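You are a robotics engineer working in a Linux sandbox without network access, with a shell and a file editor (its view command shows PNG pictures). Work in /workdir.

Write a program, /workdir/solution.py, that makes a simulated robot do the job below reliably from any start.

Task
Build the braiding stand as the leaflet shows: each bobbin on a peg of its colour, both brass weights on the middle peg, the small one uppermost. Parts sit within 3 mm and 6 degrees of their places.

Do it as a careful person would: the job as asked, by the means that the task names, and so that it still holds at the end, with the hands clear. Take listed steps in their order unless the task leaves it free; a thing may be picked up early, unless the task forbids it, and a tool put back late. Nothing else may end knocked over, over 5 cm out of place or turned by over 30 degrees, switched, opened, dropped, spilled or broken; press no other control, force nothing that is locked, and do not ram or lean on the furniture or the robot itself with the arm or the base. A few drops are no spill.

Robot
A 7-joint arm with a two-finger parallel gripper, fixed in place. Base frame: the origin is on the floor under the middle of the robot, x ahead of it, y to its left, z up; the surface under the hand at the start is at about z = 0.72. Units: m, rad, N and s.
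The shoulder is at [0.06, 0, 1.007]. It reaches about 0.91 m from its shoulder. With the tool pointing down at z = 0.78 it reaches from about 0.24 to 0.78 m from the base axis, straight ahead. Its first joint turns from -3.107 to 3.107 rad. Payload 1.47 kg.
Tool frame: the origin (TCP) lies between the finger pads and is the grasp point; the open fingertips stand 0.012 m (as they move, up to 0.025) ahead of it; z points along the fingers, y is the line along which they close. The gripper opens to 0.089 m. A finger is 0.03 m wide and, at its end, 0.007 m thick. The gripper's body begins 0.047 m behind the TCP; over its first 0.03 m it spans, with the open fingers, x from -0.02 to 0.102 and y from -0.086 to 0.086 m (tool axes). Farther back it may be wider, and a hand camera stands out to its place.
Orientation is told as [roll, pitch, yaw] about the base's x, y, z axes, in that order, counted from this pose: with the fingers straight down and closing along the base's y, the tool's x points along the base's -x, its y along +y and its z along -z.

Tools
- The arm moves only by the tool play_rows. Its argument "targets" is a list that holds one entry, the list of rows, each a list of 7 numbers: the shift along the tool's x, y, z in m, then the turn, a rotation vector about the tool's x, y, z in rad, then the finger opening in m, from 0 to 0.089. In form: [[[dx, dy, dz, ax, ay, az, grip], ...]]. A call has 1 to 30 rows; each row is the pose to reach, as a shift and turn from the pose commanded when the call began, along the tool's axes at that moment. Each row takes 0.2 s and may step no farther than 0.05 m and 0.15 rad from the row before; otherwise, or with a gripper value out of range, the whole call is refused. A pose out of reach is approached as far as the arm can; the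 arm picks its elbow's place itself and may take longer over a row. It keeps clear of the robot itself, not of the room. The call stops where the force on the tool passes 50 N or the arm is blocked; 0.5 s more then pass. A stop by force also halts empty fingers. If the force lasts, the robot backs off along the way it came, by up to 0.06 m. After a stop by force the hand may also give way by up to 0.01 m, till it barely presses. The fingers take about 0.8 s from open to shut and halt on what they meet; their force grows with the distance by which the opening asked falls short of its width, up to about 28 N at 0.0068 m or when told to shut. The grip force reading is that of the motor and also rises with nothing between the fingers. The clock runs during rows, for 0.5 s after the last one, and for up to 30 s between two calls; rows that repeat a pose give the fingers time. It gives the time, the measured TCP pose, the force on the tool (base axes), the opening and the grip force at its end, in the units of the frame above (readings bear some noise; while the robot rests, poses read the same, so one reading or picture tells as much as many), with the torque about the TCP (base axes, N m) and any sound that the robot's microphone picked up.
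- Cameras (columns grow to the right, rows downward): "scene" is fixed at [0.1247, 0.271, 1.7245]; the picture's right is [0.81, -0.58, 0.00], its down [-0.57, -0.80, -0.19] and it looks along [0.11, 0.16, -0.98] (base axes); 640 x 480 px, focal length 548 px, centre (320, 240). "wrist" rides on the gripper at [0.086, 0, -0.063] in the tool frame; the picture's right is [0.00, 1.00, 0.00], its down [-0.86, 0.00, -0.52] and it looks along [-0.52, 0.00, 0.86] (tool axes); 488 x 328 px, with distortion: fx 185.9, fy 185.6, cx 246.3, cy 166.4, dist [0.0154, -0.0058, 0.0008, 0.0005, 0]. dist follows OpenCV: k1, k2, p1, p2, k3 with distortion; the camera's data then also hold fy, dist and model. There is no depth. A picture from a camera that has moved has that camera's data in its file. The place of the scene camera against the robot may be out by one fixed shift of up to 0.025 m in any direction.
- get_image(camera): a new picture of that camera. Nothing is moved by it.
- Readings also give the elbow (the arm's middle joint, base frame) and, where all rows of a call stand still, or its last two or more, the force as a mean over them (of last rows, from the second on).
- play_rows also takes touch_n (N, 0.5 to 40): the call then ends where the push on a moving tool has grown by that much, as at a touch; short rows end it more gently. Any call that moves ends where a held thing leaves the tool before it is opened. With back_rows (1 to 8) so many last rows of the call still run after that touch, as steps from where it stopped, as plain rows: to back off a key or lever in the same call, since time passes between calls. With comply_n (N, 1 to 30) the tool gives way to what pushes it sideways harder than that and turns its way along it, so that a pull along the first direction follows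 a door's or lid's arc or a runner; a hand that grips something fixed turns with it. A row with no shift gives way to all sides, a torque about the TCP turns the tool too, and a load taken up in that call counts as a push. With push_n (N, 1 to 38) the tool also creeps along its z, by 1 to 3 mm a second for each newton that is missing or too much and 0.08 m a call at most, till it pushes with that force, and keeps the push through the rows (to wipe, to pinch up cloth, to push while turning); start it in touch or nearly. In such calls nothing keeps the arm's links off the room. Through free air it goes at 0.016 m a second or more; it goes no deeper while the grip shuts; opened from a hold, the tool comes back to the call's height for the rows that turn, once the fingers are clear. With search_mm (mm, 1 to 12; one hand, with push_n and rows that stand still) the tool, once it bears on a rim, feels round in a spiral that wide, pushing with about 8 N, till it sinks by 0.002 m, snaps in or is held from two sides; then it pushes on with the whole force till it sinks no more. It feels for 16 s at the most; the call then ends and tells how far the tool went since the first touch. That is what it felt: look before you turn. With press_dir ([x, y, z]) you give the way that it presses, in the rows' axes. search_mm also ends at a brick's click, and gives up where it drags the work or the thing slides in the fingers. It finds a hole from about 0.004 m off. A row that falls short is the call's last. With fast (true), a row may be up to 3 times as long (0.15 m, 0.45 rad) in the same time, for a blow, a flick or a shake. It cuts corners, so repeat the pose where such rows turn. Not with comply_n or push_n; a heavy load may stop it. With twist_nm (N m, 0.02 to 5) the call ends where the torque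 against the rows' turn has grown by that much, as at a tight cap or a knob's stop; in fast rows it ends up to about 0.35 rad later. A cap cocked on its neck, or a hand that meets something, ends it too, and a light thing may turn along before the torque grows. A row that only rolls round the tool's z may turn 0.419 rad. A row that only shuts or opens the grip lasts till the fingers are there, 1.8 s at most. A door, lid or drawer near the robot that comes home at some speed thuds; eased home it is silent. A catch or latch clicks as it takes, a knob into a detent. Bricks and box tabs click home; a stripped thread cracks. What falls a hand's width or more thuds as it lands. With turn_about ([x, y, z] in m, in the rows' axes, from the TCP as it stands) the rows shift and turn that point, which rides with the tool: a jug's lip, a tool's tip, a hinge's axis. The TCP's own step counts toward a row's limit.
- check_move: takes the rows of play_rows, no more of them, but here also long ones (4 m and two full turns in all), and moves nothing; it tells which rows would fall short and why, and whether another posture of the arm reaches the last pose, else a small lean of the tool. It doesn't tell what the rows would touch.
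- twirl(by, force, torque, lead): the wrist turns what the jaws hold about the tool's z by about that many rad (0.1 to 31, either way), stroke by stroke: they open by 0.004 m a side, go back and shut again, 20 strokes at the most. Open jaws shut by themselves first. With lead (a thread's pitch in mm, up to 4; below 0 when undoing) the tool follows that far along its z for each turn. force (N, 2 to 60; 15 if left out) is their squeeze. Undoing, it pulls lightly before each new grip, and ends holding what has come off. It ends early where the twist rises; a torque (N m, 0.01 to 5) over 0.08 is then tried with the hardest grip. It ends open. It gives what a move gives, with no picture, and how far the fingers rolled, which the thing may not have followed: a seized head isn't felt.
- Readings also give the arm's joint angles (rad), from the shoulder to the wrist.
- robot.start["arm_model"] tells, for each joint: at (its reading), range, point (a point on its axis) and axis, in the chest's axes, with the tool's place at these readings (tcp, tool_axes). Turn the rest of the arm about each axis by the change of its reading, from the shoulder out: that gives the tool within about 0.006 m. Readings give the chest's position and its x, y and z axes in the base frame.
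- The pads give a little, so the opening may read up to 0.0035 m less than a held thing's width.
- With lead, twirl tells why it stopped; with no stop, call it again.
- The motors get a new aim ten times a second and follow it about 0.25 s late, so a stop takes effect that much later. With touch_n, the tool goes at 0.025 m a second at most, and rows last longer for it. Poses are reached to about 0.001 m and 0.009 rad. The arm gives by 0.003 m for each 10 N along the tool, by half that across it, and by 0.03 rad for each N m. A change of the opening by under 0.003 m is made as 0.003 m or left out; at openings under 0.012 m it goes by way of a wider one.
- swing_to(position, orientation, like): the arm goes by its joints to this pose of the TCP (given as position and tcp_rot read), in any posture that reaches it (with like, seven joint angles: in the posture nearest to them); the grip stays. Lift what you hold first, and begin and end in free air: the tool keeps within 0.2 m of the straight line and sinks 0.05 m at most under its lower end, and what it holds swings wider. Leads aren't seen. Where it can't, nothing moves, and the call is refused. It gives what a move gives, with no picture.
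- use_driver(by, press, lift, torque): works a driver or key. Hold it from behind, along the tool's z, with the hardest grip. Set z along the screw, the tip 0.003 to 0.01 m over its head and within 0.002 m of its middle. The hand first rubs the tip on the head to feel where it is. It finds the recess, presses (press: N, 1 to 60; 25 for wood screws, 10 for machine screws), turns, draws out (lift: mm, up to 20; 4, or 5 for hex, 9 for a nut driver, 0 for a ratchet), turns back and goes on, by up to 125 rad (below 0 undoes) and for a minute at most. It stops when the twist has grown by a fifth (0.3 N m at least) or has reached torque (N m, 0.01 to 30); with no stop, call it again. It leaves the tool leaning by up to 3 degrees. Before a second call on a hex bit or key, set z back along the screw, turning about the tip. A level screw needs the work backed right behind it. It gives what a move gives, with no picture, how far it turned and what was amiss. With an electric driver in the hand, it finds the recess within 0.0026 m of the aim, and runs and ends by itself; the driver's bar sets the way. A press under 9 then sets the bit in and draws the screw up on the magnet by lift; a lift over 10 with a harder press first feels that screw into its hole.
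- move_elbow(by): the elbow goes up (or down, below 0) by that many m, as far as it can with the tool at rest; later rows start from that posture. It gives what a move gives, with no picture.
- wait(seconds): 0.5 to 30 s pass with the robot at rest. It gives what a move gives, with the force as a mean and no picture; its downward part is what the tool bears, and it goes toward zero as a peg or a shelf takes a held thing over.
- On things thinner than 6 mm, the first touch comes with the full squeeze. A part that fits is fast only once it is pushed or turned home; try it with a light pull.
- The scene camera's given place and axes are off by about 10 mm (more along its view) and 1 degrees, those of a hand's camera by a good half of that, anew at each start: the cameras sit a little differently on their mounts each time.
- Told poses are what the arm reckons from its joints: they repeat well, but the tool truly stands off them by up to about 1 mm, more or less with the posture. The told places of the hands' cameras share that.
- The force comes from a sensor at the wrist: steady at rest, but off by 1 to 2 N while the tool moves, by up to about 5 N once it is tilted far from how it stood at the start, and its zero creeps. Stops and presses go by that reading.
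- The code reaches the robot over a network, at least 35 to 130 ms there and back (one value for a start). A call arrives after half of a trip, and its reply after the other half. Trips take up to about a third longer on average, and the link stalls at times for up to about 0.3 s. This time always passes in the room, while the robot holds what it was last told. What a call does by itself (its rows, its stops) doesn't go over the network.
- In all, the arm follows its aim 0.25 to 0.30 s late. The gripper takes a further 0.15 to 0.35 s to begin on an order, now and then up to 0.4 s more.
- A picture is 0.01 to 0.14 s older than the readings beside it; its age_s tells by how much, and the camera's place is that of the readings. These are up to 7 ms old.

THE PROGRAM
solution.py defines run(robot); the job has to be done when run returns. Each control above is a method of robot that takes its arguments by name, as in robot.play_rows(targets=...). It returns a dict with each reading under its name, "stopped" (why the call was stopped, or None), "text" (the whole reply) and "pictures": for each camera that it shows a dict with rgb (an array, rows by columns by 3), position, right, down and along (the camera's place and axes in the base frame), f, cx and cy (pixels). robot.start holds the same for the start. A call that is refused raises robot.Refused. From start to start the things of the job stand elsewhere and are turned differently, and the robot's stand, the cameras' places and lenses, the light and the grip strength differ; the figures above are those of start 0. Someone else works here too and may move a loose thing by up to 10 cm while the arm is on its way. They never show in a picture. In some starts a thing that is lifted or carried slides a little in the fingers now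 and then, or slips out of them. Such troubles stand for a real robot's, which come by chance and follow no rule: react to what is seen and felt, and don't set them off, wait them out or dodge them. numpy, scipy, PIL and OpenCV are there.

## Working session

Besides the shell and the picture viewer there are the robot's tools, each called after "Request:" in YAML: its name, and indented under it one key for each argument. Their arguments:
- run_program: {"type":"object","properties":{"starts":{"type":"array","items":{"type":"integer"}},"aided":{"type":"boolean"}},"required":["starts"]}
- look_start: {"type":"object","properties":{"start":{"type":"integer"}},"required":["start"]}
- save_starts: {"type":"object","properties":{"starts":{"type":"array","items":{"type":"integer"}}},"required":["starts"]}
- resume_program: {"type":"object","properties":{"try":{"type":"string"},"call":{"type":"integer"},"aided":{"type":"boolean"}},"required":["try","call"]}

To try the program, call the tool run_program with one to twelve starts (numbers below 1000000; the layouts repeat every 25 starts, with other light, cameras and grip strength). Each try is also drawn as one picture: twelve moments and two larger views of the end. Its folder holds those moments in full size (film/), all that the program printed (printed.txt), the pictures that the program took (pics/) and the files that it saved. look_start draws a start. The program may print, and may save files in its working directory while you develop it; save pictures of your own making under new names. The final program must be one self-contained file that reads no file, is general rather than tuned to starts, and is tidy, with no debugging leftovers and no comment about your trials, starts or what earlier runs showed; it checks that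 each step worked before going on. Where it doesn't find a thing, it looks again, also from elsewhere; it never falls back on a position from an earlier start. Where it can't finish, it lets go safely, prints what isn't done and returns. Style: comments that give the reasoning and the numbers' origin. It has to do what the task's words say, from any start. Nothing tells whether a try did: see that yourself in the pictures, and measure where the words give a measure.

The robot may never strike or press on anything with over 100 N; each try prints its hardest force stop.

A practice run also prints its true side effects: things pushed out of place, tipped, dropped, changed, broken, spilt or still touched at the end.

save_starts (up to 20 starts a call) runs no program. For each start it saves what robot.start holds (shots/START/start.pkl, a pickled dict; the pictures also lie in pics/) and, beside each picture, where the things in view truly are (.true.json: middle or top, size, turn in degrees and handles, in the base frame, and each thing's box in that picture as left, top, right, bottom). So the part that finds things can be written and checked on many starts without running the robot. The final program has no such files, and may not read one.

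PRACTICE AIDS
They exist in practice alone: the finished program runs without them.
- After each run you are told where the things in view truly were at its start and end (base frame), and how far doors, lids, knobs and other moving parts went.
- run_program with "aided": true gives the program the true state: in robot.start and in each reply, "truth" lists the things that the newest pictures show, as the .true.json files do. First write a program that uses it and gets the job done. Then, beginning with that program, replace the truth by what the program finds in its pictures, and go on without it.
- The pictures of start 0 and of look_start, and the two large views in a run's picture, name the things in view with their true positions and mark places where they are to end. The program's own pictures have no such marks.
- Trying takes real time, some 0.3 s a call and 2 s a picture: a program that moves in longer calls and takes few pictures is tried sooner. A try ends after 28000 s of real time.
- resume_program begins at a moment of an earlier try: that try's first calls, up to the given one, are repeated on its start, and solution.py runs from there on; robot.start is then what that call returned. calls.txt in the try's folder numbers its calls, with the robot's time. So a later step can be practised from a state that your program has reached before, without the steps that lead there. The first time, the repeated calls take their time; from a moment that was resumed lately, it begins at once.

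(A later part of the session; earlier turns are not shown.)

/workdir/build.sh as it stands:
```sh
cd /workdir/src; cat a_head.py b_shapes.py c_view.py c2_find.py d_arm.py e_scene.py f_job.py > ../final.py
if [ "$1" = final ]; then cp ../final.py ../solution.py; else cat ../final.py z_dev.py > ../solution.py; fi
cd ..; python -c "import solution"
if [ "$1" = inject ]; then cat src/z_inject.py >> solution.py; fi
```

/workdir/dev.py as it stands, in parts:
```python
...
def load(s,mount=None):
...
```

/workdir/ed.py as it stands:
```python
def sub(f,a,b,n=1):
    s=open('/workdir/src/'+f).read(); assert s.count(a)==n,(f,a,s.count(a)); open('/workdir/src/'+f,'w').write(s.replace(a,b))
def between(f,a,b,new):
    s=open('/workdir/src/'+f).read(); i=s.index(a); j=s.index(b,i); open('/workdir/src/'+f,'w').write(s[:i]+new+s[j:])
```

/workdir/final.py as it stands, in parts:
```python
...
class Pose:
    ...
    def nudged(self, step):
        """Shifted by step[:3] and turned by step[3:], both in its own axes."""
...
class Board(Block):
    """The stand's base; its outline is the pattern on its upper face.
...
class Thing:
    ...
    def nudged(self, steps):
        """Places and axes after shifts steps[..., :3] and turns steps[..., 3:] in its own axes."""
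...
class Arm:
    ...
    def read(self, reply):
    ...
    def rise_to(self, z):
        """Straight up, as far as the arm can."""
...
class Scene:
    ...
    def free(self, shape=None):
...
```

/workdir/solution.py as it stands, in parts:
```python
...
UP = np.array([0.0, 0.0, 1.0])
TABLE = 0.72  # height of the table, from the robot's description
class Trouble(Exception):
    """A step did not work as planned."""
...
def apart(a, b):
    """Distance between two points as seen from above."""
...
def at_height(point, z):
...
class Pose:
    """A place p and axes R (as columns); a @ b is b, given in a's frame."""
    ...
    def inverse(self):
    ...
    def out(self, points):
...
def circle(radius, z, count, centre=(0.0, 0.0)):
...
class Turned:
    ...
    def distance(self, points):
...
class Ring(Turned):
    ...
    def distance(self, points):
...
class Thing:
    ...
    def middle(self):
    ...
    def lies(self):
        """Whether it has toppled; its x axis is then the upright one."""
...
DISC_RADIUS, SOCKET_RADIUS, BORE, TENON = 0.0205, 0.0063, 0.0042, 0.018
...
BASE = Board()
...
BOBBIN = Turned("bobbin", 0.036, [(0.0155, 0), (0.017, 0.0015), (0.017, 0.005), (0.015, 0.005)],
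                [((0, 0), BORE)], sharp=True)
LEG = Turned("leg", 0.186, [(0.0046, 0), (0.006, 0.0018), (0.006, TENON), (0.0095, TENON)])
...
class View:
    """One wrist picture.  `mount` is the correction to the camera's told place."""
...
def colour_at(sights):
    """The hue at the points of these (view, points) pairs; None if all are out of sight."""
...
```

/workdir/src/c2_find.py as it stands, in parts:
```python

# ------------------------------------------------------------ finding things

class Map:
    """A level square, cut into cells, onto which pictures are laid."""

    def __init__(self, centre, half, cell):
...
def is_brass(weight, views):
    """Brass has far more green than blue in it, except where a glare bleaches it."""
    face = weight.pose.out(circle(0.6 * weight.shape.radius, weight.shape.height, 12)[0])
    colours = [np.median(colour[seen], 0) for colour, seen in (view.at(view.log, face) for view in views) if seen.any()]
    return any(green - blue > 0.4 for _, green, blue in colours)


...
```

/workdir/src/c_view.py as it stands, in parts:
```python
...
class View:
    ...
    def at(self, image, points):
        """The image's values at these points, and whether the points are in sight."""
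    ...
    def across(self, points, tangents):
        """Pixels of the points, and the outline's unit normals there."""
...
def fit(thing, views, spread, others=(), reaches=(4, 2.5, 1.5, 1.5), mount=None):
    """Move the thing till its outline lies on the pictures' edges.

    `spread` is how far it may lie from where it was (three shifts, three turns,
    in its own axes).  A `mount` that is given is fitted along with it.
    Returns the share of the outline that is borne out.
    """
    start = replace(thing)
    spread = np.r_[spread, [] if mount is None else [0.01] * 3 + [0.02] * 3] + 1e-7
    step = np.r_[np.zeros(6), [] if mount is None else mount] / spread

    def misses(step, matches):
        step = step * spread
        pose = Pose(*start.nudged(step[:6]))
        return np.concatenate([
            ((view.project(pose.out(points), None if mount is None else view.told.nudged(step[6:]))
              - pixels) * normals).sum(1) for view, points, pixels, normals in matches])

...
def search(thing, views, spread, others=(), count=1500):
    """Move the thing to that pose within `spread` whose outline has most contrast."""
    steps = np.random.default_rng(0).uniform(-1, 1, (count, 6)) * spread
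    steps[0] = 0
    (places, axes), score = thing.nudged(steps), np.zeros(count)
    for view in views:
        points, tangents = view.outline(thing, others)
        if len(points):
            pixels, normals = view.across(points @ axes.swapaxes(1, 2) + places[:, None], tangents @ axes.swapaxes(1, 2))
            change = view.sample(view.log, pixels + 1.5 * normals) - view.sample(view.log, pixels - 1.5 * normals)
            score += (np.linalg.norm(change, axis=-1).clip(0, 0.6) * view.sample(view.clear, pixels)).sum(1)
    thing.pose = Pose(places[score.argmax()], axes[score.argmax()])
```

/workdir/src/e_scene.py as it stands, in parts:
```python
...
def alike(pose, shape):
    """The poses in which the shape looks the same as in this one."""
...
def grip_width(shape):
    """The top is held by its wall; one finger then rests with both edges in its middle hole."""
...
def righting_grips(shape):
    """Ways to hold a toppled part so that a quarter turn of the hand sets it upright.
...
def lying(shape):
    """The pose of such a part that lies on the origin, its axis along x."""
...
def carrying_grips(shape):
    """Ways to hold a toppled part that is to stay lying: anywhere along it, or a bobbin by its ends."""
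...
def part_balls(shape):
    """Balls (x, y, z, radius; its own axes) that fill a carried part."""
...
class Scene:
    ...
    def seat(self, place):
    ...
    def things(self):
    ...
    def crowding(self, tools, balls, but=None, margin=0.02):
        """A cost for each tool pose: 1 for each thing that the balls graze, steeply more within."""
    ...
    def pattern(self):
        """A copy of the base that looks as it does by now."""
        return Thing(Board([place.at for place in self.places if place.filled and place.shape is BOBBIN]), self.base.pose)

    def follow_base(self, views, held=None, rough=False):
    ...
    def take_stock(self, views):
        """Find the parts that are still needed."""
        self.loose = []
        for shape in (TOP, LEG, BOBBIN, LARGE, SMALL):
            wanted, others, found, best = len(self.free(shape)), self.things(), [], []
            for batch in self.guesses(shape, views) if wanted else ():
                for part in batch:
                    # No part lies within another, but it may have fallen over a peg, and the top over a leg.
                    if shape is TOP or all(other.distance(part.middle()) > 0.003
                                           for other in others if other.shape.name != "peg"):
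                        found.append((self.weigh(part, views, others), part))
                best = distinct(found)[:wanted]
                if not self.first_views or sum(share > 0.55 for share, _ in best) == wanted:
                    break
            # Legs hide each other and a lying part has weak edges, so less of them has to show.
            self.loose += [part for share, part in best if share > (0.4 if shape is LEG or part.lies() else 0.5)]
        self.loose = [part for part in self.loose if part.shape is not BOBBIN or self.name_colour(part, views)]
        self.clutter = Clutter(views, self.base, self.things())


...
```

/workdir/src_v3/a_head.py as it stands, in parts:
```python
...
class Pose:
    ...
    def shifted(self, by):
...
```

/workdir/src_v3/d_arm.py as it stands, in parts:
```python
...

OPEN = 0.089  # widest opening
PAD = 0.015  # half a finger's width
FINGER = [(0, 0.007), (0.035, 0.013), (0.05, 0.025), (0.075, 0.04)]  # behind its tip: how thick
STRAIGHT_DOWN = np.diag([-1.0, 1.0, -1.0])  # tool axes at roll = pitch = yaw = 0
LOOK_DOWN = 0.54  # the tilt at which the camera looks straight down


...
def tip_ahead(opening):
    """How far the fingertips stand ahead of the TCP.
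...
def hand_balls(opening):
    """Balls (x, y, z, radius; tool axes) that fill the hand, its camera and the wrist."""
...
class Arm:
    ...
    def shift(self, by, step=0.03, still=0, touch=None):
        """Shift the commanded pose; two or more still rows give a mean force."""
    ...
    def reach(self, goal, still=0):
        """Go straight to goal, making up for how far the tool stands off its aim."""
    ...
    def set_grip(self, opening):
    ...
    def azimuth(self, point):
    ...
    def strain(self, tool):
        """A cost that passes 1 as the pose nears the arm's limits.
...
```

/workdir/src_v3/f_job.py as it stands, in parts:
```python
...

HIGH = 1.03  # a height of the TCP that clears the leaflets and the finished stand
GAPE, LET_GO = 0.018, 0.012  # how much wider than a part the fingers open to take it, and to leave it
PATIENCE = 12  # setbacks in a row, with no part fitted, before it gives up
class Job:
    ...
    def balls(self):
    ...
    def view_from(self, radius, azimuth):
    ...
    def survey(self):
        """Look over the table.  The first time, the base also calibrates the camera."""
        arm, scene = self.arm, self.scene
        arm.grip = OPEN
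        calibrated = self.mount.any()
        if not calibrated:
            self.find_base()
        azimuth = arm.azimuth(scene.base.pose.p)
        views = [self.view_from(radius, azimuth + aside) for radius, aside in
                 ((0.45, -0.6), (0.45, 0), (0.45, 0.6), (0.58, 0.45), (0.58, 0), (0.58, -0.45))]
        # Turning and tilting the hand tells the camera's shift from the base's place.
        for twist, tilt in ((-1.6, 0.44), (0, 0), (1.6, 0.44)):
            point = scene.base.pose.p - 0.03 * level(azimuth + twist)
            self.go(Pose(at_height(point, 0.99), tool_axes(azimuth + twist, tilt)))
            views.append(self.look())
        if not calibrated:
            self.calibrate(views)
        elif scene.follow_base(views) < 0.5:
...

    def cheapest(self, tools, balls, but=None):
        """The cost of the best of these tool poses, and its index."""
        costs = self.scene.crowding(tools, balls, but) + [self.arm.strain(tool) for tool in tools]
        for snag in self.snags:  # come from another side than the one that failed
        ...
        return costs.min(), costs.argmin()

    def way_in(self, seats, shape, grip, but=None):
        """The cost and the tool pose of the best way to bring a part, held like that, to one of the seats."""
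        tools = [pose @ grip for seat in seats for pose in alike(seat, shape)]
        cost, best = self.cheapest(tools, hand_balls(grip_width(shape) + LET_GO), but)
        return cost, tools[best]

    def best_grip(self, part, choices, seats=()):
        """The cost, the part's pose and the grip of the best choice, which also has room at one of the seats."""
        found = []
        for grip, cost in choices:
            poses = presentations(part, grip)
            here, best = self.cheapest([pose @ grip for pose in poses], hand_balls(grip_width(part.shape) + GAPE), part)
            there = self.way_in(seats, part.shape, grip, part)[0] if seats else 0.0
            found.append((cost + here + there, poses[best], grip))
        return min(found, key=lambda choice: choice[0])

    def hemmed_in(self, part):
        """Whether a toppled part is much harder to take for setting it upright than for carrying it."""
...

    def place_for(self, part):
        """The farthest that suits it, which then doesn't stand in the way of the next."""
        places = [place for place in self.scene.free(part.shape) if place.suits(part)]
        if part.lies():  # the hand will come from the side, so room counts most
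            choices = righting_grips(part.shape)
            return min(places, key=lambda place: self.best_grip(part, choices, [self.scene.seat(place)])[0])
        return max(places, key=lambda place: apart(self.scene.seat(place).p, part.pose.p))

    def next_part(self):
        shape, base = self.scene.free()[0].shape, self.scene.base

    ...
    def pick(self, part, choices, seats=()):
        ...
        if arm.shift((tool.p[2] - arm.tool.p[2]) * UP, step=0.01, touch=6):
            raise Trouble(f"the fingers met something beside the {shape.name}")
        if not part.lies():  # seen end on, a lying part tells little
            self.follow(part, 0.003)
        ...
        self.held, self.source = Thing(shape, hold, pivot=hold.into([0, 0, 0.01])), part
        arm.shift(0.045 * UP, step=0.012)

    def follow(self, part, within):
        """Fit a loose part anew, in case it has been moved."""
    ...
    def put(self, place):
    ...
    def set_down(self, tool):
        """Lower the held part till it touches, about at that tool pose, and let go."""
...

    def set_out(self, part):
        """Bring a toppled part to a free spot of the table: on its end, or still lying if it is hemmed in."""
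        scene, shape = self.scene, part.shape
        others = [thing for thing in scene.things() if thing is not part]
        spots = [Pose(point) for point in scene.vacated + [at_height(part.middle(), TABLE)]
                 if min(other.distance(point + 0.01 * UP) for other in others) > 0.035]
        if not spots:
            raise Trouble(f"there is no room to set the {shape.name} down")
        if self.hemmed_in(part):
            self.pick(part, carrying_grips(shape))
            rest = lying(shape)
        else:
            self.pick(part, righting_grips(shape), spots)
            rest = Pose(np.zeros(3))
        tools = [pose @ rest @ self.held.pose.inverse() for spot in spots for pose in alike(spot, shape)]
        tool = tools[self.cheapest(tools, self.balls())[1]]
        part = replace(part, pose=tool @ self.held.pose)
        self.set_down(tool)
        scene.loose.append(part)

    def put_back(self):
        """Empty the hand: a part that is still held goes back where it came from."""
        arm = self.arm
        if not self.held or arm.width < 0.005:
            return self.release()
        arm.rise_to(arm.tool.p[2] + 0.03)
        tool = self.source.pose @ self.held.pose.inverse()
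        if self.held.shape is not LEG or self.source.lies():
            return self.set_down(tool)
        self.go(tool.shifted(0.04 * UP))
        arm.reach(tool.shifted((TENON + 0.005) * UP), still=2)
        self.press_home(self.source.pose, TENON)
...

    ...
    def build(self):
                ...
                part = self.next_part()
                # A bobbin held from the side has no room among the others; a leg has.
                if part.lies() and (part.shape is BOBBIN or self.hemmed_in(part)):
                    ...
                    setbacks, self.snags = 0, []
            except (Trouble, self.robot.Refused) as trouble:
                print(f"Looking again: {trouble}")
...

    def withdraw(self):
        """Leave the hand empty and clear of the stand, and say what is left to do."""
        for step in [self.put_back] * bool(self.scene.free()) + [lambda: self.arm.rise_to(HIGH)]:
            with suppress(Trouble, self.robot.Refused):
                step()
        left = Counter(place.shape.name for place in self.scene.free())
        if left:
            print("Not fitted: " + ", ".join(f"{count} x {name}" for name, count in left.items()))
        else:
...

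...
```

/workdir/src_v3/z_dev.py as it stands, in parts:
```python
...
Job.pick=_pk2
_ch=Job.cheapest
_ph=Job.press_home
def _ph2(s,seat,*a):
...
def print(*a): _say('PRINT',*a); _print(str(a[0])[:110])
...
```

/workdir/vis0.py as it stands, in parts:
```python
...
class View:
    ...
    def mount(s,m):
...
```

```bash
cd /workdir && python - <<'E'
from ed import *
between('f_job.py','    def cheapest(self','    def way_in(','''    def costs(self, tools, balls, but=None):
        """For each of these tool poses, how little room it leaves the hand and the arm."""
        costs = self.scene.crowding(tools, balls, but) + [self.arm.strain(tool) for tool in tools]
        for snag in self.snags:  # come from another side than the one that failed
            costs += [2 * (apart(tool.p, snag.p) < 0.01 and abs(tool.R[:, 1] @ snag.R[:, 1]) > 0.85) for tool in tools]
        return costs

''')
sub('f_job.py','''        cost, best = self.cheapest(tools, hand_balls(grip_width(shape) + LET_GO), but)
        return cost, tools[best]
''','''        costs = self.costs(tools, hand_balls(grip_width(shape) + LET_GO), but)
        return costs.min(), tools[costs.argmin()]
''')
sub('f_job.py','''            here, best = self.cheapest([pose @ grip for pose in poses], hand_balls(grip_width(part.shape) + GAPE), part)
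            there = self.way_in(seats, part.shape, grip, part)[0] if seats else 0.0
            found.append((cost + here + there, poses[best], grip))
''','''            here = self.costs([pose @ grip for pose in poses], hand_balls(grip_width(part.shape) + GAPE), part)
            there = self.way_in(seats, part.shape, grip, part)[0] if seats else 0.0
            found.append((cost + here.min() + there, poses[here.argmin()], grip))
''')
between('f_job.py','    def hemmed_in(self','    def place_for(','')
between('f_job.py','    def set_out(self','    def put_back(','''    def set_out(self, part):
        """Make a toppled part fit to be taken to its place; returns it as it is left."""
        righting, carrying = (self.best_grip(part, ways(part.shape))[0] for ways in (righting_grips, carrying_grips))
        if righting > carrying + 0.3:  # it is hemmed in
            part = self.move(part, upright=False)
        if part.shape is BOBBIN:  # held from the side, it has no room among the others; a leg has
            part = self.move(part, upright=True)
        return part

    def move(self, part, upright):
        """Bring a toppled part to a free spot of the table, on its end or still lying."""
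        scene, shape = self.scene, part.shape
        others = [thing for thing in scene.things() if thing is not part]
        spots = [Pose(point) for point in scene.vacated + [at_height(part.middle(), TABLE)]
                 if min(other.distance(point + 0.01 * UP) for other in others) > 0.035]
        if not spots:
            raise Trouble(f"there is no room to set the {shape.name} down")
        poses = [pose if upright else pose @ lying(shape) for spot in spots for pose in alike(spot, shape)]
        if upright:
            self.pick(part, righting_grips(shape), spots)
            later = 0.0
        else:
            self.pick(part, carrying_grips(shape))
            later = [self.best_grip(Thing(shape, pose), righting_grips(shape))[0] for pose in poses]
        tools = [pose @ self.held.pose.inverse() for pose in poses]
        best = np.argmin(self.costs(tools, self.balls()) + later)
        self.set_down(tools[best])
        scene.loose.append(replace(part, pose=poses[best]))
        return scene.loose[-1]

''')
between('f_job.py',"                # A bobbin held from the side has no room","            except (Trouble, self.robot.Refused) as trouble:",'''                if part.lies():
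                    part = self.set_out(part)
                place = self.place_for(part)
                self.pick(part, (righting_grips if part.lies() else grips)(part.shape), [scene.seat(place)])
                self.put(place)
                setbacks, self.snags = 0, []
''')
sub('e_scene.py','''            # Legs hide each other and a lying part has weak edges, so less of them has to show.
            self.loose += [part for share, part in best if share > (0.4 if shape is LEG or part.lies() else 0.5)]
''','''            # Standing legs hide each other and a lying bobbin has weak edges, so less of them has to show.
            self.loose += [part for share, part in best if share > (0.4 if (shape is LEG) != part.lies() else 0.5)]
''')
sub('z_dev.py','_ch=Job.cheapest\n','')
E
cat > mkresume.py <<'E'
# usage: mkresume.py run pic  -> appends a tail that restores the job's state at that picture
import sys,pickle,glob
run,pic=sys.argv[1],int(sys.argv[2])
L=pickle.load(open(f'runs/{run}/log.pkl','rb')); print('call',L[pic]['call'],L[pic]['tag'])
open('solution.py','a').write(f'''
PATIENCE=4
_i3=Job.__init__
def _init3(s,r):
    _i3(s,r); L=_pk.load(open('/workdir/runs/{run}/log.pkl','rb')); l=L[{pic}]
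    s.mount[:]=l['mount']; sc=s.scene; sc.base=Thing(BASE,Pose(*l['base']))
    first=[x for x in L[:14] if 'survey' in x['tag'] and 'find_base' not in x['tag']]
    sc.first_views=[View(x['pic'],Pose(x['p'],x['R']),x['w'],s.mount) for x in first]
    b0=Pose(*L[13]['base'])
    for p,f in zip(sc.places,l['filled']):
        p.filled=f
        if p.shape is BOBBIN: p.colour=colour_at((v,b0.out(circle(.7*DISC_RADIUS,BASE.height,12,p.at)[0])) for v in sc.first_views)
    sc.vacated=[at_height(p,TABLE) for n,p,R in L[13]['loose'] if n not in('leg','top') and not any(apart(p,q)<.02 for _,q,_ in l['loose'])]
Job.__init__=_init3
''')
E
grep -n "shoulder =" -B3 -A1 src/d_arm.py; grep -n "no leg is in sight" -A5 runs/019_start2/dev.txt | head -8 | cut -c1-150; grep -n "no leg is in sight" -A5 runs/019_start19/dev.txt | head -8 | cut -c1-150; grep -n "^#\?2[0-9][0-9]\b" runs/019_start2/calls.txt | head -3; tail -2 runs/019_start2/calls.txt; tail -5 runs/019_start2/dev.txt | cut -c1-100
```

```text
51-        self.read(robot.start)
52-        self.aim = self.tool  # the pose last commanded
53-        self.grip = OPEN
54:        self.shoulder = np.add(robot.start["chest position"], robot.start["arm_model"]["point"][1])
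55-
692: 865.7 PRINT Looking again: no leg is in sight
693- 867.1 #413 1 set_grip<release<put_back [405.4, 23.3, 939.4] F [1.0, -1.1, 1.1] w 42.2 q6 0.63  
694- 868.9 #414 6 shift<release<put_back [405.0, 22.8, 990.0] F [0.9, -1.1, 0.8] w 42.2 q6 0.81  
695- 873.0 #415 17 travel<view_from [421.9, -269.5, 1028.9] F [1.0, -2.0, 1.6] w 88.3 q [-0.6, -0.4, -0.0, 2.5, 0.0, 0.5, -0.0]  
696- 873.0 #416 PIC 127 look<view_from<survey
697- 876.3 #417 13 travel<view_from [510.4, -18.7, 1031.6] F [0.9, -0.6, 1.1] w 88.3 q [-0.2, -0.5, 0.2, 2.5, 0.2, 0.6, -0.1]  
--
731: 968.4 PRINT Looking again: no leg is in sight
647: 730.5 PRINT Looking again: no leg is in sight
648- 731.8 #369 1 set_grip<release<put_back [409.9, 17.2, 939.2] F [-0.4, 0.1, 0.0] w 42.4 q6 1.01  
649- 733.6 #370 6 shift<release<put_back [409.4, 17.0, 989.0] F [-0.8, 0.0, 0.1] w 42.4 q6 1.15  
650- 737.6 #371 17 travel<view_from [414.7, -277.9, 1030.8] F [-0.9, -0.4, -0.1] w 88.8 q [0.7, -1.1, -1.0, 2.4, -1.2, 1.2, 0.8]  
651- 737.6 #372 PIC 117 look<view_from<survey
652- 741.0 #373 14 travel<view_from [509.8, -28.8, 1029.1] F [-0.7, -0.1, -0.1] w 88.8 q [1.2, -0.9, -1.0, 2.4, -1.1, 1.0, 0.8]  
--
719: 907.3 PRINT Looking again: no leg is in sight
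200:200 408.6 s play_rows
201:201 408.7 s get_image
202:202 410.1 s play_rows
553 1403.2 s play_rows
554 1404.0 s play_rows
1401.3 #552 1 set_grip<release<put_back [376.1, 449.0, 1032.3] F [0.9, 0.4, -1.2] w 88.3 q6 0.54  
1403.2 #553 6 shift<release<put_back [375.8, 448.0, 1082.9] F [0.9, 0.8, -1.0] w 88.3 q6 0.69  
1404.0 #554 1 shift<rise_to<<lambda> [375.8, 448.0, 1082.5] F [1.0, 0.9, -1.0] w 88.3 q6 0.69  
1404.0 PRINT Not fitted: 1 x leg, 1 x top
1404.0 REAL 1741 CPU 473
```

```bash
cd /workdir && sh build.sh && python mkresume.py 019_start19 117
```

```text
call 372 look<view_from<survey
```

Request:
resume_program:
  try: "019_start19"
  call: 372
  aided: true

```text
start 19: the program ran to its end; ended at 988 s after 105 calls; force stops 0; side effects: none; picture: runs/020_start19/film.png
truly, at the start (base frame, m): braiding stand base middle [0.48, -0.025, 0.747], turned -90.0 degrees; large counterweight middle [0.31, -0.144, 0.726], turned 164.0 degrees; small counterweight middle [0.405, 0.118, 0.726], turned 161.0 degrees; red braiding bobbin middle [0.309, -0.417, 0.738], turned -110.0 degrees; red braiding bobbin middle [0.388, -0.331, 0.738], turned -53.0 degrees; yellow braiding bobbin middle [0.425, -0.183, 0.738], turned 112.0 degrees; yellow braiding bobbin middle [0.621, -0.331, 0.738], turned -83.0 degrees; blue braiding bobbin middle [0.287, 0.005, 0.738], turned 114.0 degrees; blue braiding bobbin middle [0.484, -0.209, 0.738], turned 8.0 degrees; green braiding bobbin middle [0.599, -0.172, 0.738], turned 67.0 degrees; green braiding bobbin middle [0.459, -0.268, 0.738], turned -7.0 degrees; braiding stand leg middle [0.562, 0.226, 0.821], turned -105.0 degrees; braiding stand leg middle [0.62, 0.211, 0.821], turned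 -105.0 degrees; braiding stand leg middle [0.545, 0.161, 0.821], turned -105.0 degrees; braiding stand leg middle [0.603, 0.145, 0.821], turned -105.0 degrees; braiding stand top middle [0.364, 0.269, 0.743], turned 176.0 degrees
truly, at the end (base frame, m): braiding stand base middle [0.452, -0.024, 0.747], turned -91.0 degrees; large counterweight middle [0.451, -0.024, 0.75], turned -177.0 degrees; small counterweight middle [0.452, -0.024, 0.763], turned -81.0 degrees; red braiding bobbin middle [0.374, -0.053, 0.762], turned 46.0 degrees; red braiding bobbin middle [0.375, 0.007, 0.762], turned 116.0 degrees; yellow braiding bobbin middle [0.481, -0.103, 0.762], turned -155.0 degrees; yellow braiding bobbin middle [0.421, -0.102, 0.762], turned -93.0 degrees; blue braiding bobbin middle [0.529, -0.056, 0.762], turned -107.0 degrees; blue braiding bobbin middle [0.531, 0.004, 0.762], turned -34.0 degrees; green braiding bobbin middle [0.423, 0.054, 0.762], turned 175.0 degrees; green braiding bobbin middle [0.483, 0.053, 0.762], turned 52.0 degrees; braiding stand leg middle [0.493, -0.067, 0.819], turned -136.0 degrees; braiding stand leg middle [0.41, 0.018, 0.819], turned -136.0 degrees; braiding stand leg middle [0.409, -0.066, 0.819], turned -135.0 degrees; braiding stand leg middle [0.668, 0.003, 0.73], turned 4.0 degrees; braiding stand top middle [0.364, 0.269, 0.743], turned 176.0 degrees
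Looking again: the fingers met something beside the leg
Looking again: the fingers met something beside the leg
Looking again: the fingers met something beside the leg
Looking again: the fingers met something beside the leg
Not fitted: 1 x leg, 1 x top
```

```bash
cd /workdir && grep -E "pick|PICK|STOCK" runs/020_start19/dev.txt | cut -c1-170 | head -24
```

```text
 769.1 STOCK [('top', 0.364, 0.268), ('legL', 0.669, 0.003, 0.73)]
 769.1 ==== PICK leg [675.4, -90.0, 731.4] r 0.62
 784.1 #19 18 travel<pick [673.6, -63.6, 805.5] F [0.2, -0.2, 0.2] w 37.2 q [2.1, -1.5, -1.6, 1.4, -1.2, 1.5, -1.3]  
 784.1 #20 PIC 9 look<follow<pick<move
 785.0 #21 1 reach<pick<move [672.2, -66.2, 801.1] F [0.2, 0.0, 0.1] w 37.2 q6 1.46  
 786.8 #22 5 shift<pick<move [672.6, -66.3, 781.2] F [0.2, -0.2, 0.2] w 37.2 q6 1.42 STOP stopped in row 3: the force on the tool changed by as much as was aske 
 830.5 STOCK [('top', 0.363, 0.269), ('legL', 0.668, 0.003, 0.729)]
 830.5 ==== PICK leg [674.4, -89.4, 729.4] r 0.62
 849.9 #46 30 travel<pick [632.6, -56.9, 989.7] F [0.5, 0.2, 0.3] w 37.2 q [0.2, 0.7, -0.7, 1.1, 0.6, 1.8, 0.6]  
 853.3 #47 14 travel<pick [671.7, -56.0, 804.1] F [0.5, -0.1, 0.4] w 37.2 q [0.1, 0.9, -0.6, 1.3, 1.0, 1.4, 0.8]  
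 853.3 #48 PIC 19 look<follow<pick
 854.2 #49 1 reach<pick [671.1, -54.6, 800.1] F [0.7, -0.3, 0.6] w 37.2 q6 1.38  
 856.1 #50 5 shift<pick [671.8, -54.7, 776.5] F [0.4, -0.8, 0.2] w 37.2 q6 1.36 STOP stopped in row 4: the force on the tool changed by as much as was aske 
 894.7 STOCK [('top', 0.364, 0.269), ('legL', 0.668, 0.003, 0.73)]
 894.7 ==== PICK leg [675.0, -89.9, 731.2] r 0.62
 912.0 #71 18 travel<pick [670.3, -33.8, 806.0] F [0.2, -0.2, 0.4] w 36.8 q [2.2, -1.3, -1.8, 1.4, -1.0, 1.3, -1.3]  
 912.0 #72 PIC 29 look<follow<pick<move
 912.9 #73 1 reach<pick<move [671.2, -35.1, 800.9] F [0.3, -0.3, -0.1] w 36.8 q6 1.29  
 915.0 #74 5 shift<pick<move [671.9, -35.6, 772.4] F [0.4, -0.4, 0.2] w 36.8 q6 1.24 STOP stopped in row 4: the force on the tool changed by as much as was aske 
 958.6 STOCK [('top', 0.363, 0.269), ('legL', 0.668, 0.003, 0.729)]
 958.6 ==== PICK leg [674.5, -89.4, 729.4] r 0.62
 977.9 #98 30 travel<pick [668.9, -19.4, 963.7] F [-0.4, -0.1, 0.1] w 36.8 q [0.4, 0.5, -0.4, 1.4, -0.1, 1.2, 1.6]  
 979.7 #99 6 travel<pick [669.2, -18.5, 805.0] F [-0.3, 0.1, 0.3] w 36.8 q [0.4, 0.7, -0.4, 1.6, -0.1, 0.9, 1.7]  
 979.7 #100 PIC 39 look<follow<pick<move
```

```bash
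cd /workdir && python - <<'E'
from ed import *
sub('f_job.py','''            raise Trouble(f"the fingers met something beside the {shape.name}")
''','''            if part.lies():
                self.roll_clear(part)
            raise Trouble(f"the fingers met something beside the {shape.name}")
''')
sub('f_job.py','''    def set_out(self, part):''','''    def roll_clear(self, part):
        """Roll a toppled part away from what it rests against, under the shut fingertips."""
        arm, shape, (_, across, axis) = self.arm, part.shape, part.pose.R.T
        tight = self.scene.crowding([part.pose.shifted(k * across) for k in (-0.015, 0.015)], part_balls(shape), part)
        away = across if tight[1] < tight[0] else -across
        arm.shift(0.025 * UP)
        arm.set_grip(0)
        edge = [-np.sign(arm.tool.R[2, 0]) * PAD, 0, tip_ahead(0)]  # the fingertips' lowest
        along = np.clip((arm.tool.out(edge) - part.middle()) @ axis, *0.7 * shape.half[2] * np.array([-1, 1]))
        crest = part.middle() + along * axis + shape.radius * UP
        # The part rolls half as far as the tips move, and has to stay under them.
        for rolled in (0, 0.007, 0.014):
            arm.reach(arm.tool.shifted(crest + (rolled - 0.002) * away + 0.008 * UP - arm.tool.out(edge)))
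            arm.shift(-0.014 * UP, step=0.002, touch=3)
            arm.shift(-0.002 * UP)
            arm.shift(0.014 * away, step=0.003)
            arm.shift(0.012 * UP, step=0.004)
        arm.shift(0.025 * UP)

    def set_out(self, part):''')
E
sh build.sh && python mkresume.py 019_start19 117
```

```text
call 372 look<view_from<survey
```

Request:
resume_program:
  try: "019_start19"
  call: 372
  aided: true

```text
start 19: the program ran to its end; ended at 927 s after 100 calls; force stops 0; side effects: none; picture: runs/021_start19/film.png
truly, at the start (base frame, m): braiding stand base middle [0.48, -0.025, 0.747], turned -90.0 degrees; large counterweight middle [0.31, -0.144, 0.726], turned 164.0 degrees; small counterweight middle [0.405, 0.118, 0.726], turned 161.0 degrees; red braiding bobbin middle [0.309, -0.417, 0.738], turned -110.0 degrees; red braiding bobbin middle [0.388, -0.331, 0.738], turned -53.0 degrees; yellow braiding bobbin middle [0.425, -0.183, 0.738], turned 112.0 degrees; yellow braiding bobbin middle [0.621, -0.331, 0.738], turned -83.0 degrees; blue braiding bobbin middle [0.287, 0.005, 0.738], turned 114.0 degrees; blue braiding bobbin middle [0.484, -0.209, 0.738], turned 8.0 degrees; green braiding bobbin middle [0.599, -0.172, 0.738], turned 67.0 degrees; green braiding bobbin middle [0.459, -0.268, 0.738], turned -7.0 degrees; braiding stand leg middle [0.562, 0.226, 0.821], turned -105.0 degrees; braiding stand leg middle [0.62, 0.211, 0.821], turned -105.0 degrees; braiding stand leg middle [0.545, 0.161, 0.821], turned -105.0 degrees; braiding stand leg middle [0.603, 0.145, 0.821], turned -105.0 degrees; braiding stand top middle [0.364, 0.269, 0.743], turned 176.0 degrees
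truly, at the end (base frame, m): braiding stand base middle [0.452, -0.024, 0.747], turned -91.0 degrees; red braiding bobbin middle [0.374, -0.053, 0.762], turned 46.0 degrees; red braiding bobbin middle [0.375, 0.007, 0.762], turned 116.0 degrees; yellow braiding bobbin middle [0.481, -0.103, 0.762], turned -155.0 degrees; yellow braiding bobbin middle [0.421, -0.102, 0.762], turned -93.0 degrees; blue braiding bobbin middle [0.529, -0.056, 0.762], turned -107.0 degrees; blue braiding bobbin middle [0.531, 0.004, 0.762], turned -34.0 degrees; green braiding bobbin middle [0.483, 0.053, 0.762], turned 52.0 degrees; braiding stand leg middle [0.493, -0.067, 0.819], turned -136.0 degrees; braiding stand leg middle [0.41, 0.018, 0.819], turned -136.0 degrees; braiding stand leg middle [0.409, -0.066, 0.819], turned -135.0 degrees; braiding stand leg middle [0.494, 0.017, 0.819], turned 30.0 degrees; braiding stand top middle [0.452, -0.024, 0.903], turned 179.0 degrees; leg block middle [0.583, 0.186, 0.733], turned -105.0 degrees; rest block middle [0.374, 0.221, 0.727], turned -100.0 degrees; leaflet middle [0.778, -0.007, 0.853], turned -85.0 degrees
Looking again: the fingers met something beside the leg
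The stand is built.
```

```bash
cd /workdir && grep -E "pick|PICK|STOCK|roll" runs/021_start19/dev.txt | cut -c1-130 | head -34 | tail -30; for s in 11 23; do grep -A5 "INJECTED" runs/019_start$s/dev.txt | grep PIC | sed -n 2p; done; sh build.sh && python mkresume.py 019_start2 127
```

```text
 782.8 #21 1 reach<pick<move [673.7, -65.0, 800.8] F [0.7, 0.1, 0.6] w 37.2 q6 1.46  
 784.5 #22 5 shift<pick<move [674.0, -65.8, 783.7] F [-0.1, -0.6, 0.1] w 37.2 q6 1.44 STOP stopped in row 3: the force on the tool
 785.3 #23 1 shift<roll_clear<pick [673.2, -65.7, 808.5] F [0.0, -0.3, -0.4] w 37.2 q6 1.48  
 786.9 #24 1 set_grip<roll_clear<pick [673.4, -65.4, 809.0] F [0.2, -0.3, -0.0] w 0.0 q6 1.48  
 787.9 #25 2 reach<roll_clear<pick [674.7, -57.2, 776.1] F [0.6, -0.3, 0.2] w 0.0 q6 1.43  
 790.0 #26 8 shift<roll_clear<pick [675.2, -56.9, 767.7] F [0.4, -0.3, 0.5] w 0.0 q6 1.42 STOP stopped in row 8: the force on the 
 790.8 #27 1 shift<roll_clear<pick [675.6, -56.9, 767.7] F [0.2, -0.3, 3.6] w 0.0 q6 1.42  
 792.4 #28 5 shift<roll_clear<pick [661.5, -58.2, 767.8] F [0.1, 0.0, 3.0] w 0.0 q6 1.40  
 793.8 #29 4 shift<roll_clear<pick [661.1, -58.4, 777.3] F [0.4, -0.3, 0.0] w 0.0 q6 1.42  
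 794.6 #30 1 reach<roll_clear<pick [667.7, -58.0, 776.2] F [0.2, -0.3, 0.1] w 0.0 q6 1.42  
 796.7 #31 8 shift<roll_clear<pick [668.0, -57.1, 767.6] F [0.3, -0.1, 0.4] w 0.0 q6 1.41 STOP stopped in row 8: the force on the 
 797.5 #32 1 shift<roll_clear<pick [668.4, -57.1, 767.7] F [0.0, -0.5, 3.4] w 0.0 q6 1.41  
 799.1 #33 5 shift<roll_clear<pick [653.5, -58.4, 767.6] F [0.1, 0.1, 2.9] w 0.0 q6 1.40  
 800.5 #34 4 shift<roll_clear<pick [654.3, -58.4, 777.2] F [0.4, -0.3, 0.2] w 0.0 q6 1.41  
 801.3 #35 1 reach<roll_clear<pick [660.3, -58.8, 776.2] F [0.4, -0.4, 0.1] w 0.0 q6 1.41  
 803.4 #36 8 shift<roll_clear<pick [660.4, -58.6, 767.8] F [0.4, 0.1, 0.3] w 0.0 q6 1.40 STOP stopped in row 8: the force on the t
 804.2 #37 1 shift<roll_clear<pick [660.7, -58.6, 767.8] F [-0.1, 0.0, 3.5] w 0.0 q6 1.40  
 805.8 #38 5 shift<roll_clear<pick [646.8, -59.5, 767.5] F [0.2, -0.3, 3.3] w 0.0 q6 1.39  
 807.2 #39 4 shift<roll_clear<pick [646.4, -59.5, 777.3] F [0.4, -0.4, 0.1] w 0.0 q6 1.40  
 808.0 #40 1 shift<roll_clear<pick [646.6, -59.3, 802.1] F [0.6, -0.3, 0.0] w 0.0 q6 1.43  
 851.2 STOCK [('top', 0.363, 0.269), ('legL', 0.646, 0.001, 0.729)]
 851.2 ==== PICK leg [652.6, -91.3, 729.6] r 0.6
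 866.4 #64 19 travel<pick [640.7, 59.2, 805.0] F [-0.2, 0.3, 0.4] w 37.2 q [0.8, 0.8, -0.8, 1.7, 0.1, 0.9, -1.5]  
 866.4 #65 PIC 19 look<follow<pick
 867.3 #66 1 reach<pick [641.6, 55.5, 800.1] F [0.1, 0.3, 0.1] w 37.2 q6 0.90  
 870.0 #67 6 shift<pick [641.3, 55.1, 749.1] F [0.0, 0.2, -0.2] w 37.2 q6 0.81  
 871.4 #68 1 set_grip<pick [641.3, 55.1, 749.1] F [-0.1, -0.0, 0.1] w 18.8 q6 0.81  
 872.7 #69 4 shift<pick [641.5, 55.4, 794.5] F [-0.2, 0.4, 0.1] w 18.8 q6 0.89  
 893.6 ==== PICK top [363.3, 267.2, 733.8] r 0.4
 899.9 #81 28 travel<pick [366.2, 321.8, 803.9] F [0.0, 0.4, 0.1] w 75.2 q [0.9, 0.3, -0.0, 2.2, -0.1, 0.8, 1.0]  
 570.3 #302 PIC 91 look<view_from<survey
 549.0 #295 PIC 90 look<view_from<survey
call 416 look<view_from<survey
```

Request:
resume_program:
  try: "019_start2"
  call: 416
  aided: true

```text
start 2: the program ran to its end; ended at 1062 s after 96 calls; force stops 0; side effects: none; picture: runs/022_start2/film.png
truly, at the start (base frame, m): braiding stand base middle [0.48, -0.017, 0.747], turned -87.0 degrees; large counterweight middle [0.316, 0.067, 0.726], turned 1.0 degrees; small counterweight middle [0.329, -0.144, 0.726], turned -129.0 degrees; red braiding bobbin middle [0.305, -0.35, 0.738], turned 127.0 degrees; red braiding bobbin middle [0.465, -0.316, 0.738], turned -72.0 degrees; yellow braiding bobbin middle [0.538, -0.231, 0.738], turned 164.0 degrees; yellow braiding bobbin middle [0.557, -0.353, 0.738], turned 60.0 degrees; blue braiding bobbin middle [0.308, -0.021, 0.738], turned 9.0 degrees; blue braiding bobbin middle [0.383, -0.29, 0.738], turned 70.0 degrees; green braiding bobbin middle [0.429, -0.197, 0.738], turned -145.0 degrees; green braiding bobbin middle [0.324, -0.228, 0.738], turned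 174.0 degrees; braiding stand leg middle [0.476, 0.249, 0.821], turned -80.0 degrees; braiding stand leg middle [0.535, 0.259, 0.821], turned -80.0 degrees; braiding stand leg middle [0.487, 0.182, 0.821], turned -80.0 degrees; braiding stand leg middle [0.547, 0.192, 0.821], turned -80.0 degrees; braiding stand top middle [0.289, 0.252, 0.741], turned 16.0 degrees
truly, at the end (base frame, m): braiding stand base middle [0.449, -0.016, 0.747], turned -88.0 degrees; red braiding bobbin middle [0.373, -0.05, 0.762], turned 170.0 degrees; red braiding bobbin middle [0.371, 0.01, 0.762], turned -120.0 degrees; yellow braiding bobbin middle [0.483, -0.093, 0.762], turned 7.0 degrees; yellow braiding bobbin middle [0.423, -0.095, 0.762], turned 64.0 degrees; blue braiding bobbin middle [0.528, -0.043, 0.762], turned -49.0 degrees; blue braiding bobbin middle [0.526, 0.017, 0.762], turned 122.0 degrees; green braiding bobbin middle [0.476, 0.063, 0.762], turned -93.0 degrees; green braiding bobbin middle [0.416, 0.06, 0.762], turned -34.0 degrees; braiding stand leg middle [0.493, -0.056, 0.819], turned -118.0 degrees; braiding stand leg middle [0.406, 0.024, 0.819], turned -128.0 degrees; braiding stand leg middle [0.41, -0.06, 0.819], turned -118.0 degrees; braiding stand leg middle [0.49, 0.027, 0.819], turned -123.0 degrees; braiding stand top middle [0.45, -0.016, 0.903], turned 2.0 degrees; leaflet middle [0.742, 0.076, 0.853], turned -93.0 degrees; leg block middle [0.511, 0.221, 0.733], turned -80.0 degrees
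Looking again: the fingers met something beside the leg
The stand is built.
```

```bash
cd /workdir && python - <<'E'
from ed import *
between('f_job.py','    def withdraw(self):','        left = Counter(','''    def withdraw(self):
        """Leave the hand empty and clear of the stand, and say what is left to do."""
        if self.scene.free():
            with suppress(Trouble, self.robot.Refused):
                self.put_back()
        with suppress(Trouble, self.robot.Refused):
            self.arm.rise_to(HIGH)
''')
sub('f_job.py','''        along = np.clip((arm.tool.out(edge) - part.middle()) @ axis, *0.7 * shape.half[2] * np.array([-1, 1]))
''','''        along = np.clip((arm.tool.out(edge) - part.middle()) @ axis, -0.35 * shape.height, 0.35 * shape.height)
''')
E
sh build.sh; awk 'length>118 {print FILENAME": "FNR": "length}' src/[a-f]*.py; python -m pyflakes final.py 2>&1 | head; wc final.py; python - <<'E'
import re,collections
s=open('/workdir/final.py').read()
c=collections.Counter(re.findall(r'[A-Za-z_]\w*',s))
for n in re.findall(r'def (\w+)|^([A-Z_]{2,})\b',s,re.M):
    n=n[0] or n[1]
    if c[n]<2: print('unused',n)
E
```

```text
src/c2_find.py: 178: 120
src/c_view.py: 157: 121
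src/collect.py: 5: 155
src/collect.py: 7: 165
src/collect.py: 19: 133
src/collect.py: 25: 144
src/e_scene.py: 147: 122
src/f_job.py: 124: 119
python3.13: No module named pyflakes
 1519  9523 75035 final.py
unused __matmul__
unused run
```

```bash
cd /workdir && python - <<'E'
from ed import *
sub('c_view.py','''            pixels, normals = view.across(points @ axes.swapaxes(1, 2) + places[:, None], tangents @ axes.swapaxes(1, 2))
''','''            pixels, normals = view.across(points @ turns + places[:, None], tangents @ turns)
''')
sub('c_view.py','''    (places, axes), score = thing.nudged(steps), np.zeros(count)
''','''    places, axes = thing.nudged(steps)
    turns, score = axes.swapaxes(1, 2), np.zeros(count)
''')
sub('c_view.py','''    Returns the share of the outline that is borne out.
''','''    Returns the share of the outline that is borne out, by an edge within 0.7 px.
    Chance edges give about a third, and a part in plain view three quarters:
    all limits on that share lie between, the lower ones for what is half hidden.
''')
sub('c_view.py','''    spread = np.r_[spread, [] if mount is None else [0.01] * 3 + [0.02] * 3] + 1e-7
''','''    # The mount is said to be off by some 5 mm and 0.01 rad: allow twice that.
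    spread = np.r_[spread, [] if mount is None else [0.01] * 3 + [0.02] * 3] + 1e-7
''')
sub('c2_find.py','''    colours = [np.median(colour[seen], 0) for colour, seen in (view.at(view.log, face) for view in views) if seen.any()]
''','''    sights = [view.at(view.log, face) for view in views]
    colours = [np.median(colour[seen], 0) for colour, seen in sights if seen.any()]
''')
sub('e_scene.py','''        return Thing(Board([place.at for place in self.places if place.filled and place.shape is BOBBIN]), self.base.pose)
''','''        bobbins = [place.at for place in self.places if place.filled and place.shape is BOBBIN]
        return Thing(Board(bobbins), self.base.pose)
''')
sub('f_job.py','''            costs += [2 * (apart(tool.p, snag.p) < 0.01 and abs(tool.R[:, 1] @ snag.R[:, 1]) > 0.85) for tool in tools]
''','''            same = [apart(tool.p, snag.p) < 0.01 and abs(tool.R[:, 1] @ snag.R[:, 1]) > 0.85 for tool in tools]
            costs += 2 * np.array(same)
''')
sub('d_arm.py','''OPEN = 0.089  # widest opening
''','''# The hand's measures follow the robot's description.
OPEN = 0.089  # widest opening
''')
sub('d_arm.py','''LOOK_DOWN = 0.54  # the tilt at which the camera looks straight down
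''','''LOOK_DOWN = 0.54  # the camera's angle to the fingers: at this tilt it looks straight down
''')
sub('c2_find.py','''# ------------------------------------------------------------ finding things
''','''# ------------------------------------------------------------ finding things
# These only propose places, so their limits are low; `fit` has the last word.
# Wood is about 0.25 warmer than the table, and pale wood 0.6 lighter than a
# hole or the base (both as logarithms): scores are shares of those steps.
''')
sub('f_job.py','''HIGH = 1.03  # a height of the TCP that clears the leaflets and the finished stand
''','''HIGH = 1.03  # a height of the TCP that clears the leaflets (0.27 m) and the finished stand (0.2 m)
''')
sub('f_job.py','''        azimuth = arm.azimuth(scene.base.pose.p)
        views = [self.view_from(radius''','''        azimuth = arm.azimuth(scene.base.pose.p)
        # A picture spans about 0.9 m of the table, and these show each spot within reach from several sides.
        views = [self.view_from(radius''')
sub('f_job.py','''        arm.set_grip(0)
        if abs(arm.width - grip_width(shape)) > 0.004:
''','''        arm.set_grip(0)
        if abs(arm.width - grip_width(shape)) > 0.004:  # the pads give by up to 3.5 mm
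''')
sub('f_job.py','''        arm.shift(0.045 * UP, step=0.012)

''','''        arm.shift(0.045 * UP, step=0.012)  # clear of its block and its neighbours

''')
sub('f_job.py','''        """Look over the table.  The first time, the base also calibrates the camera."""''','''        """Look over the table.  The first time, the base also calibrates the camera."""''')
E
cat >> src/z_inject.py <<'E'
PATIENCE=7
INJECT={0:(.3,.9),6:(.1,.9),10:(.05,.9),12:(.05,.9)}; DRAG=-1
E
sh build.sh inject; awk 'length>118 {print FILENAME": "FNR": "length}' final.py
```

```text
(no output)
```

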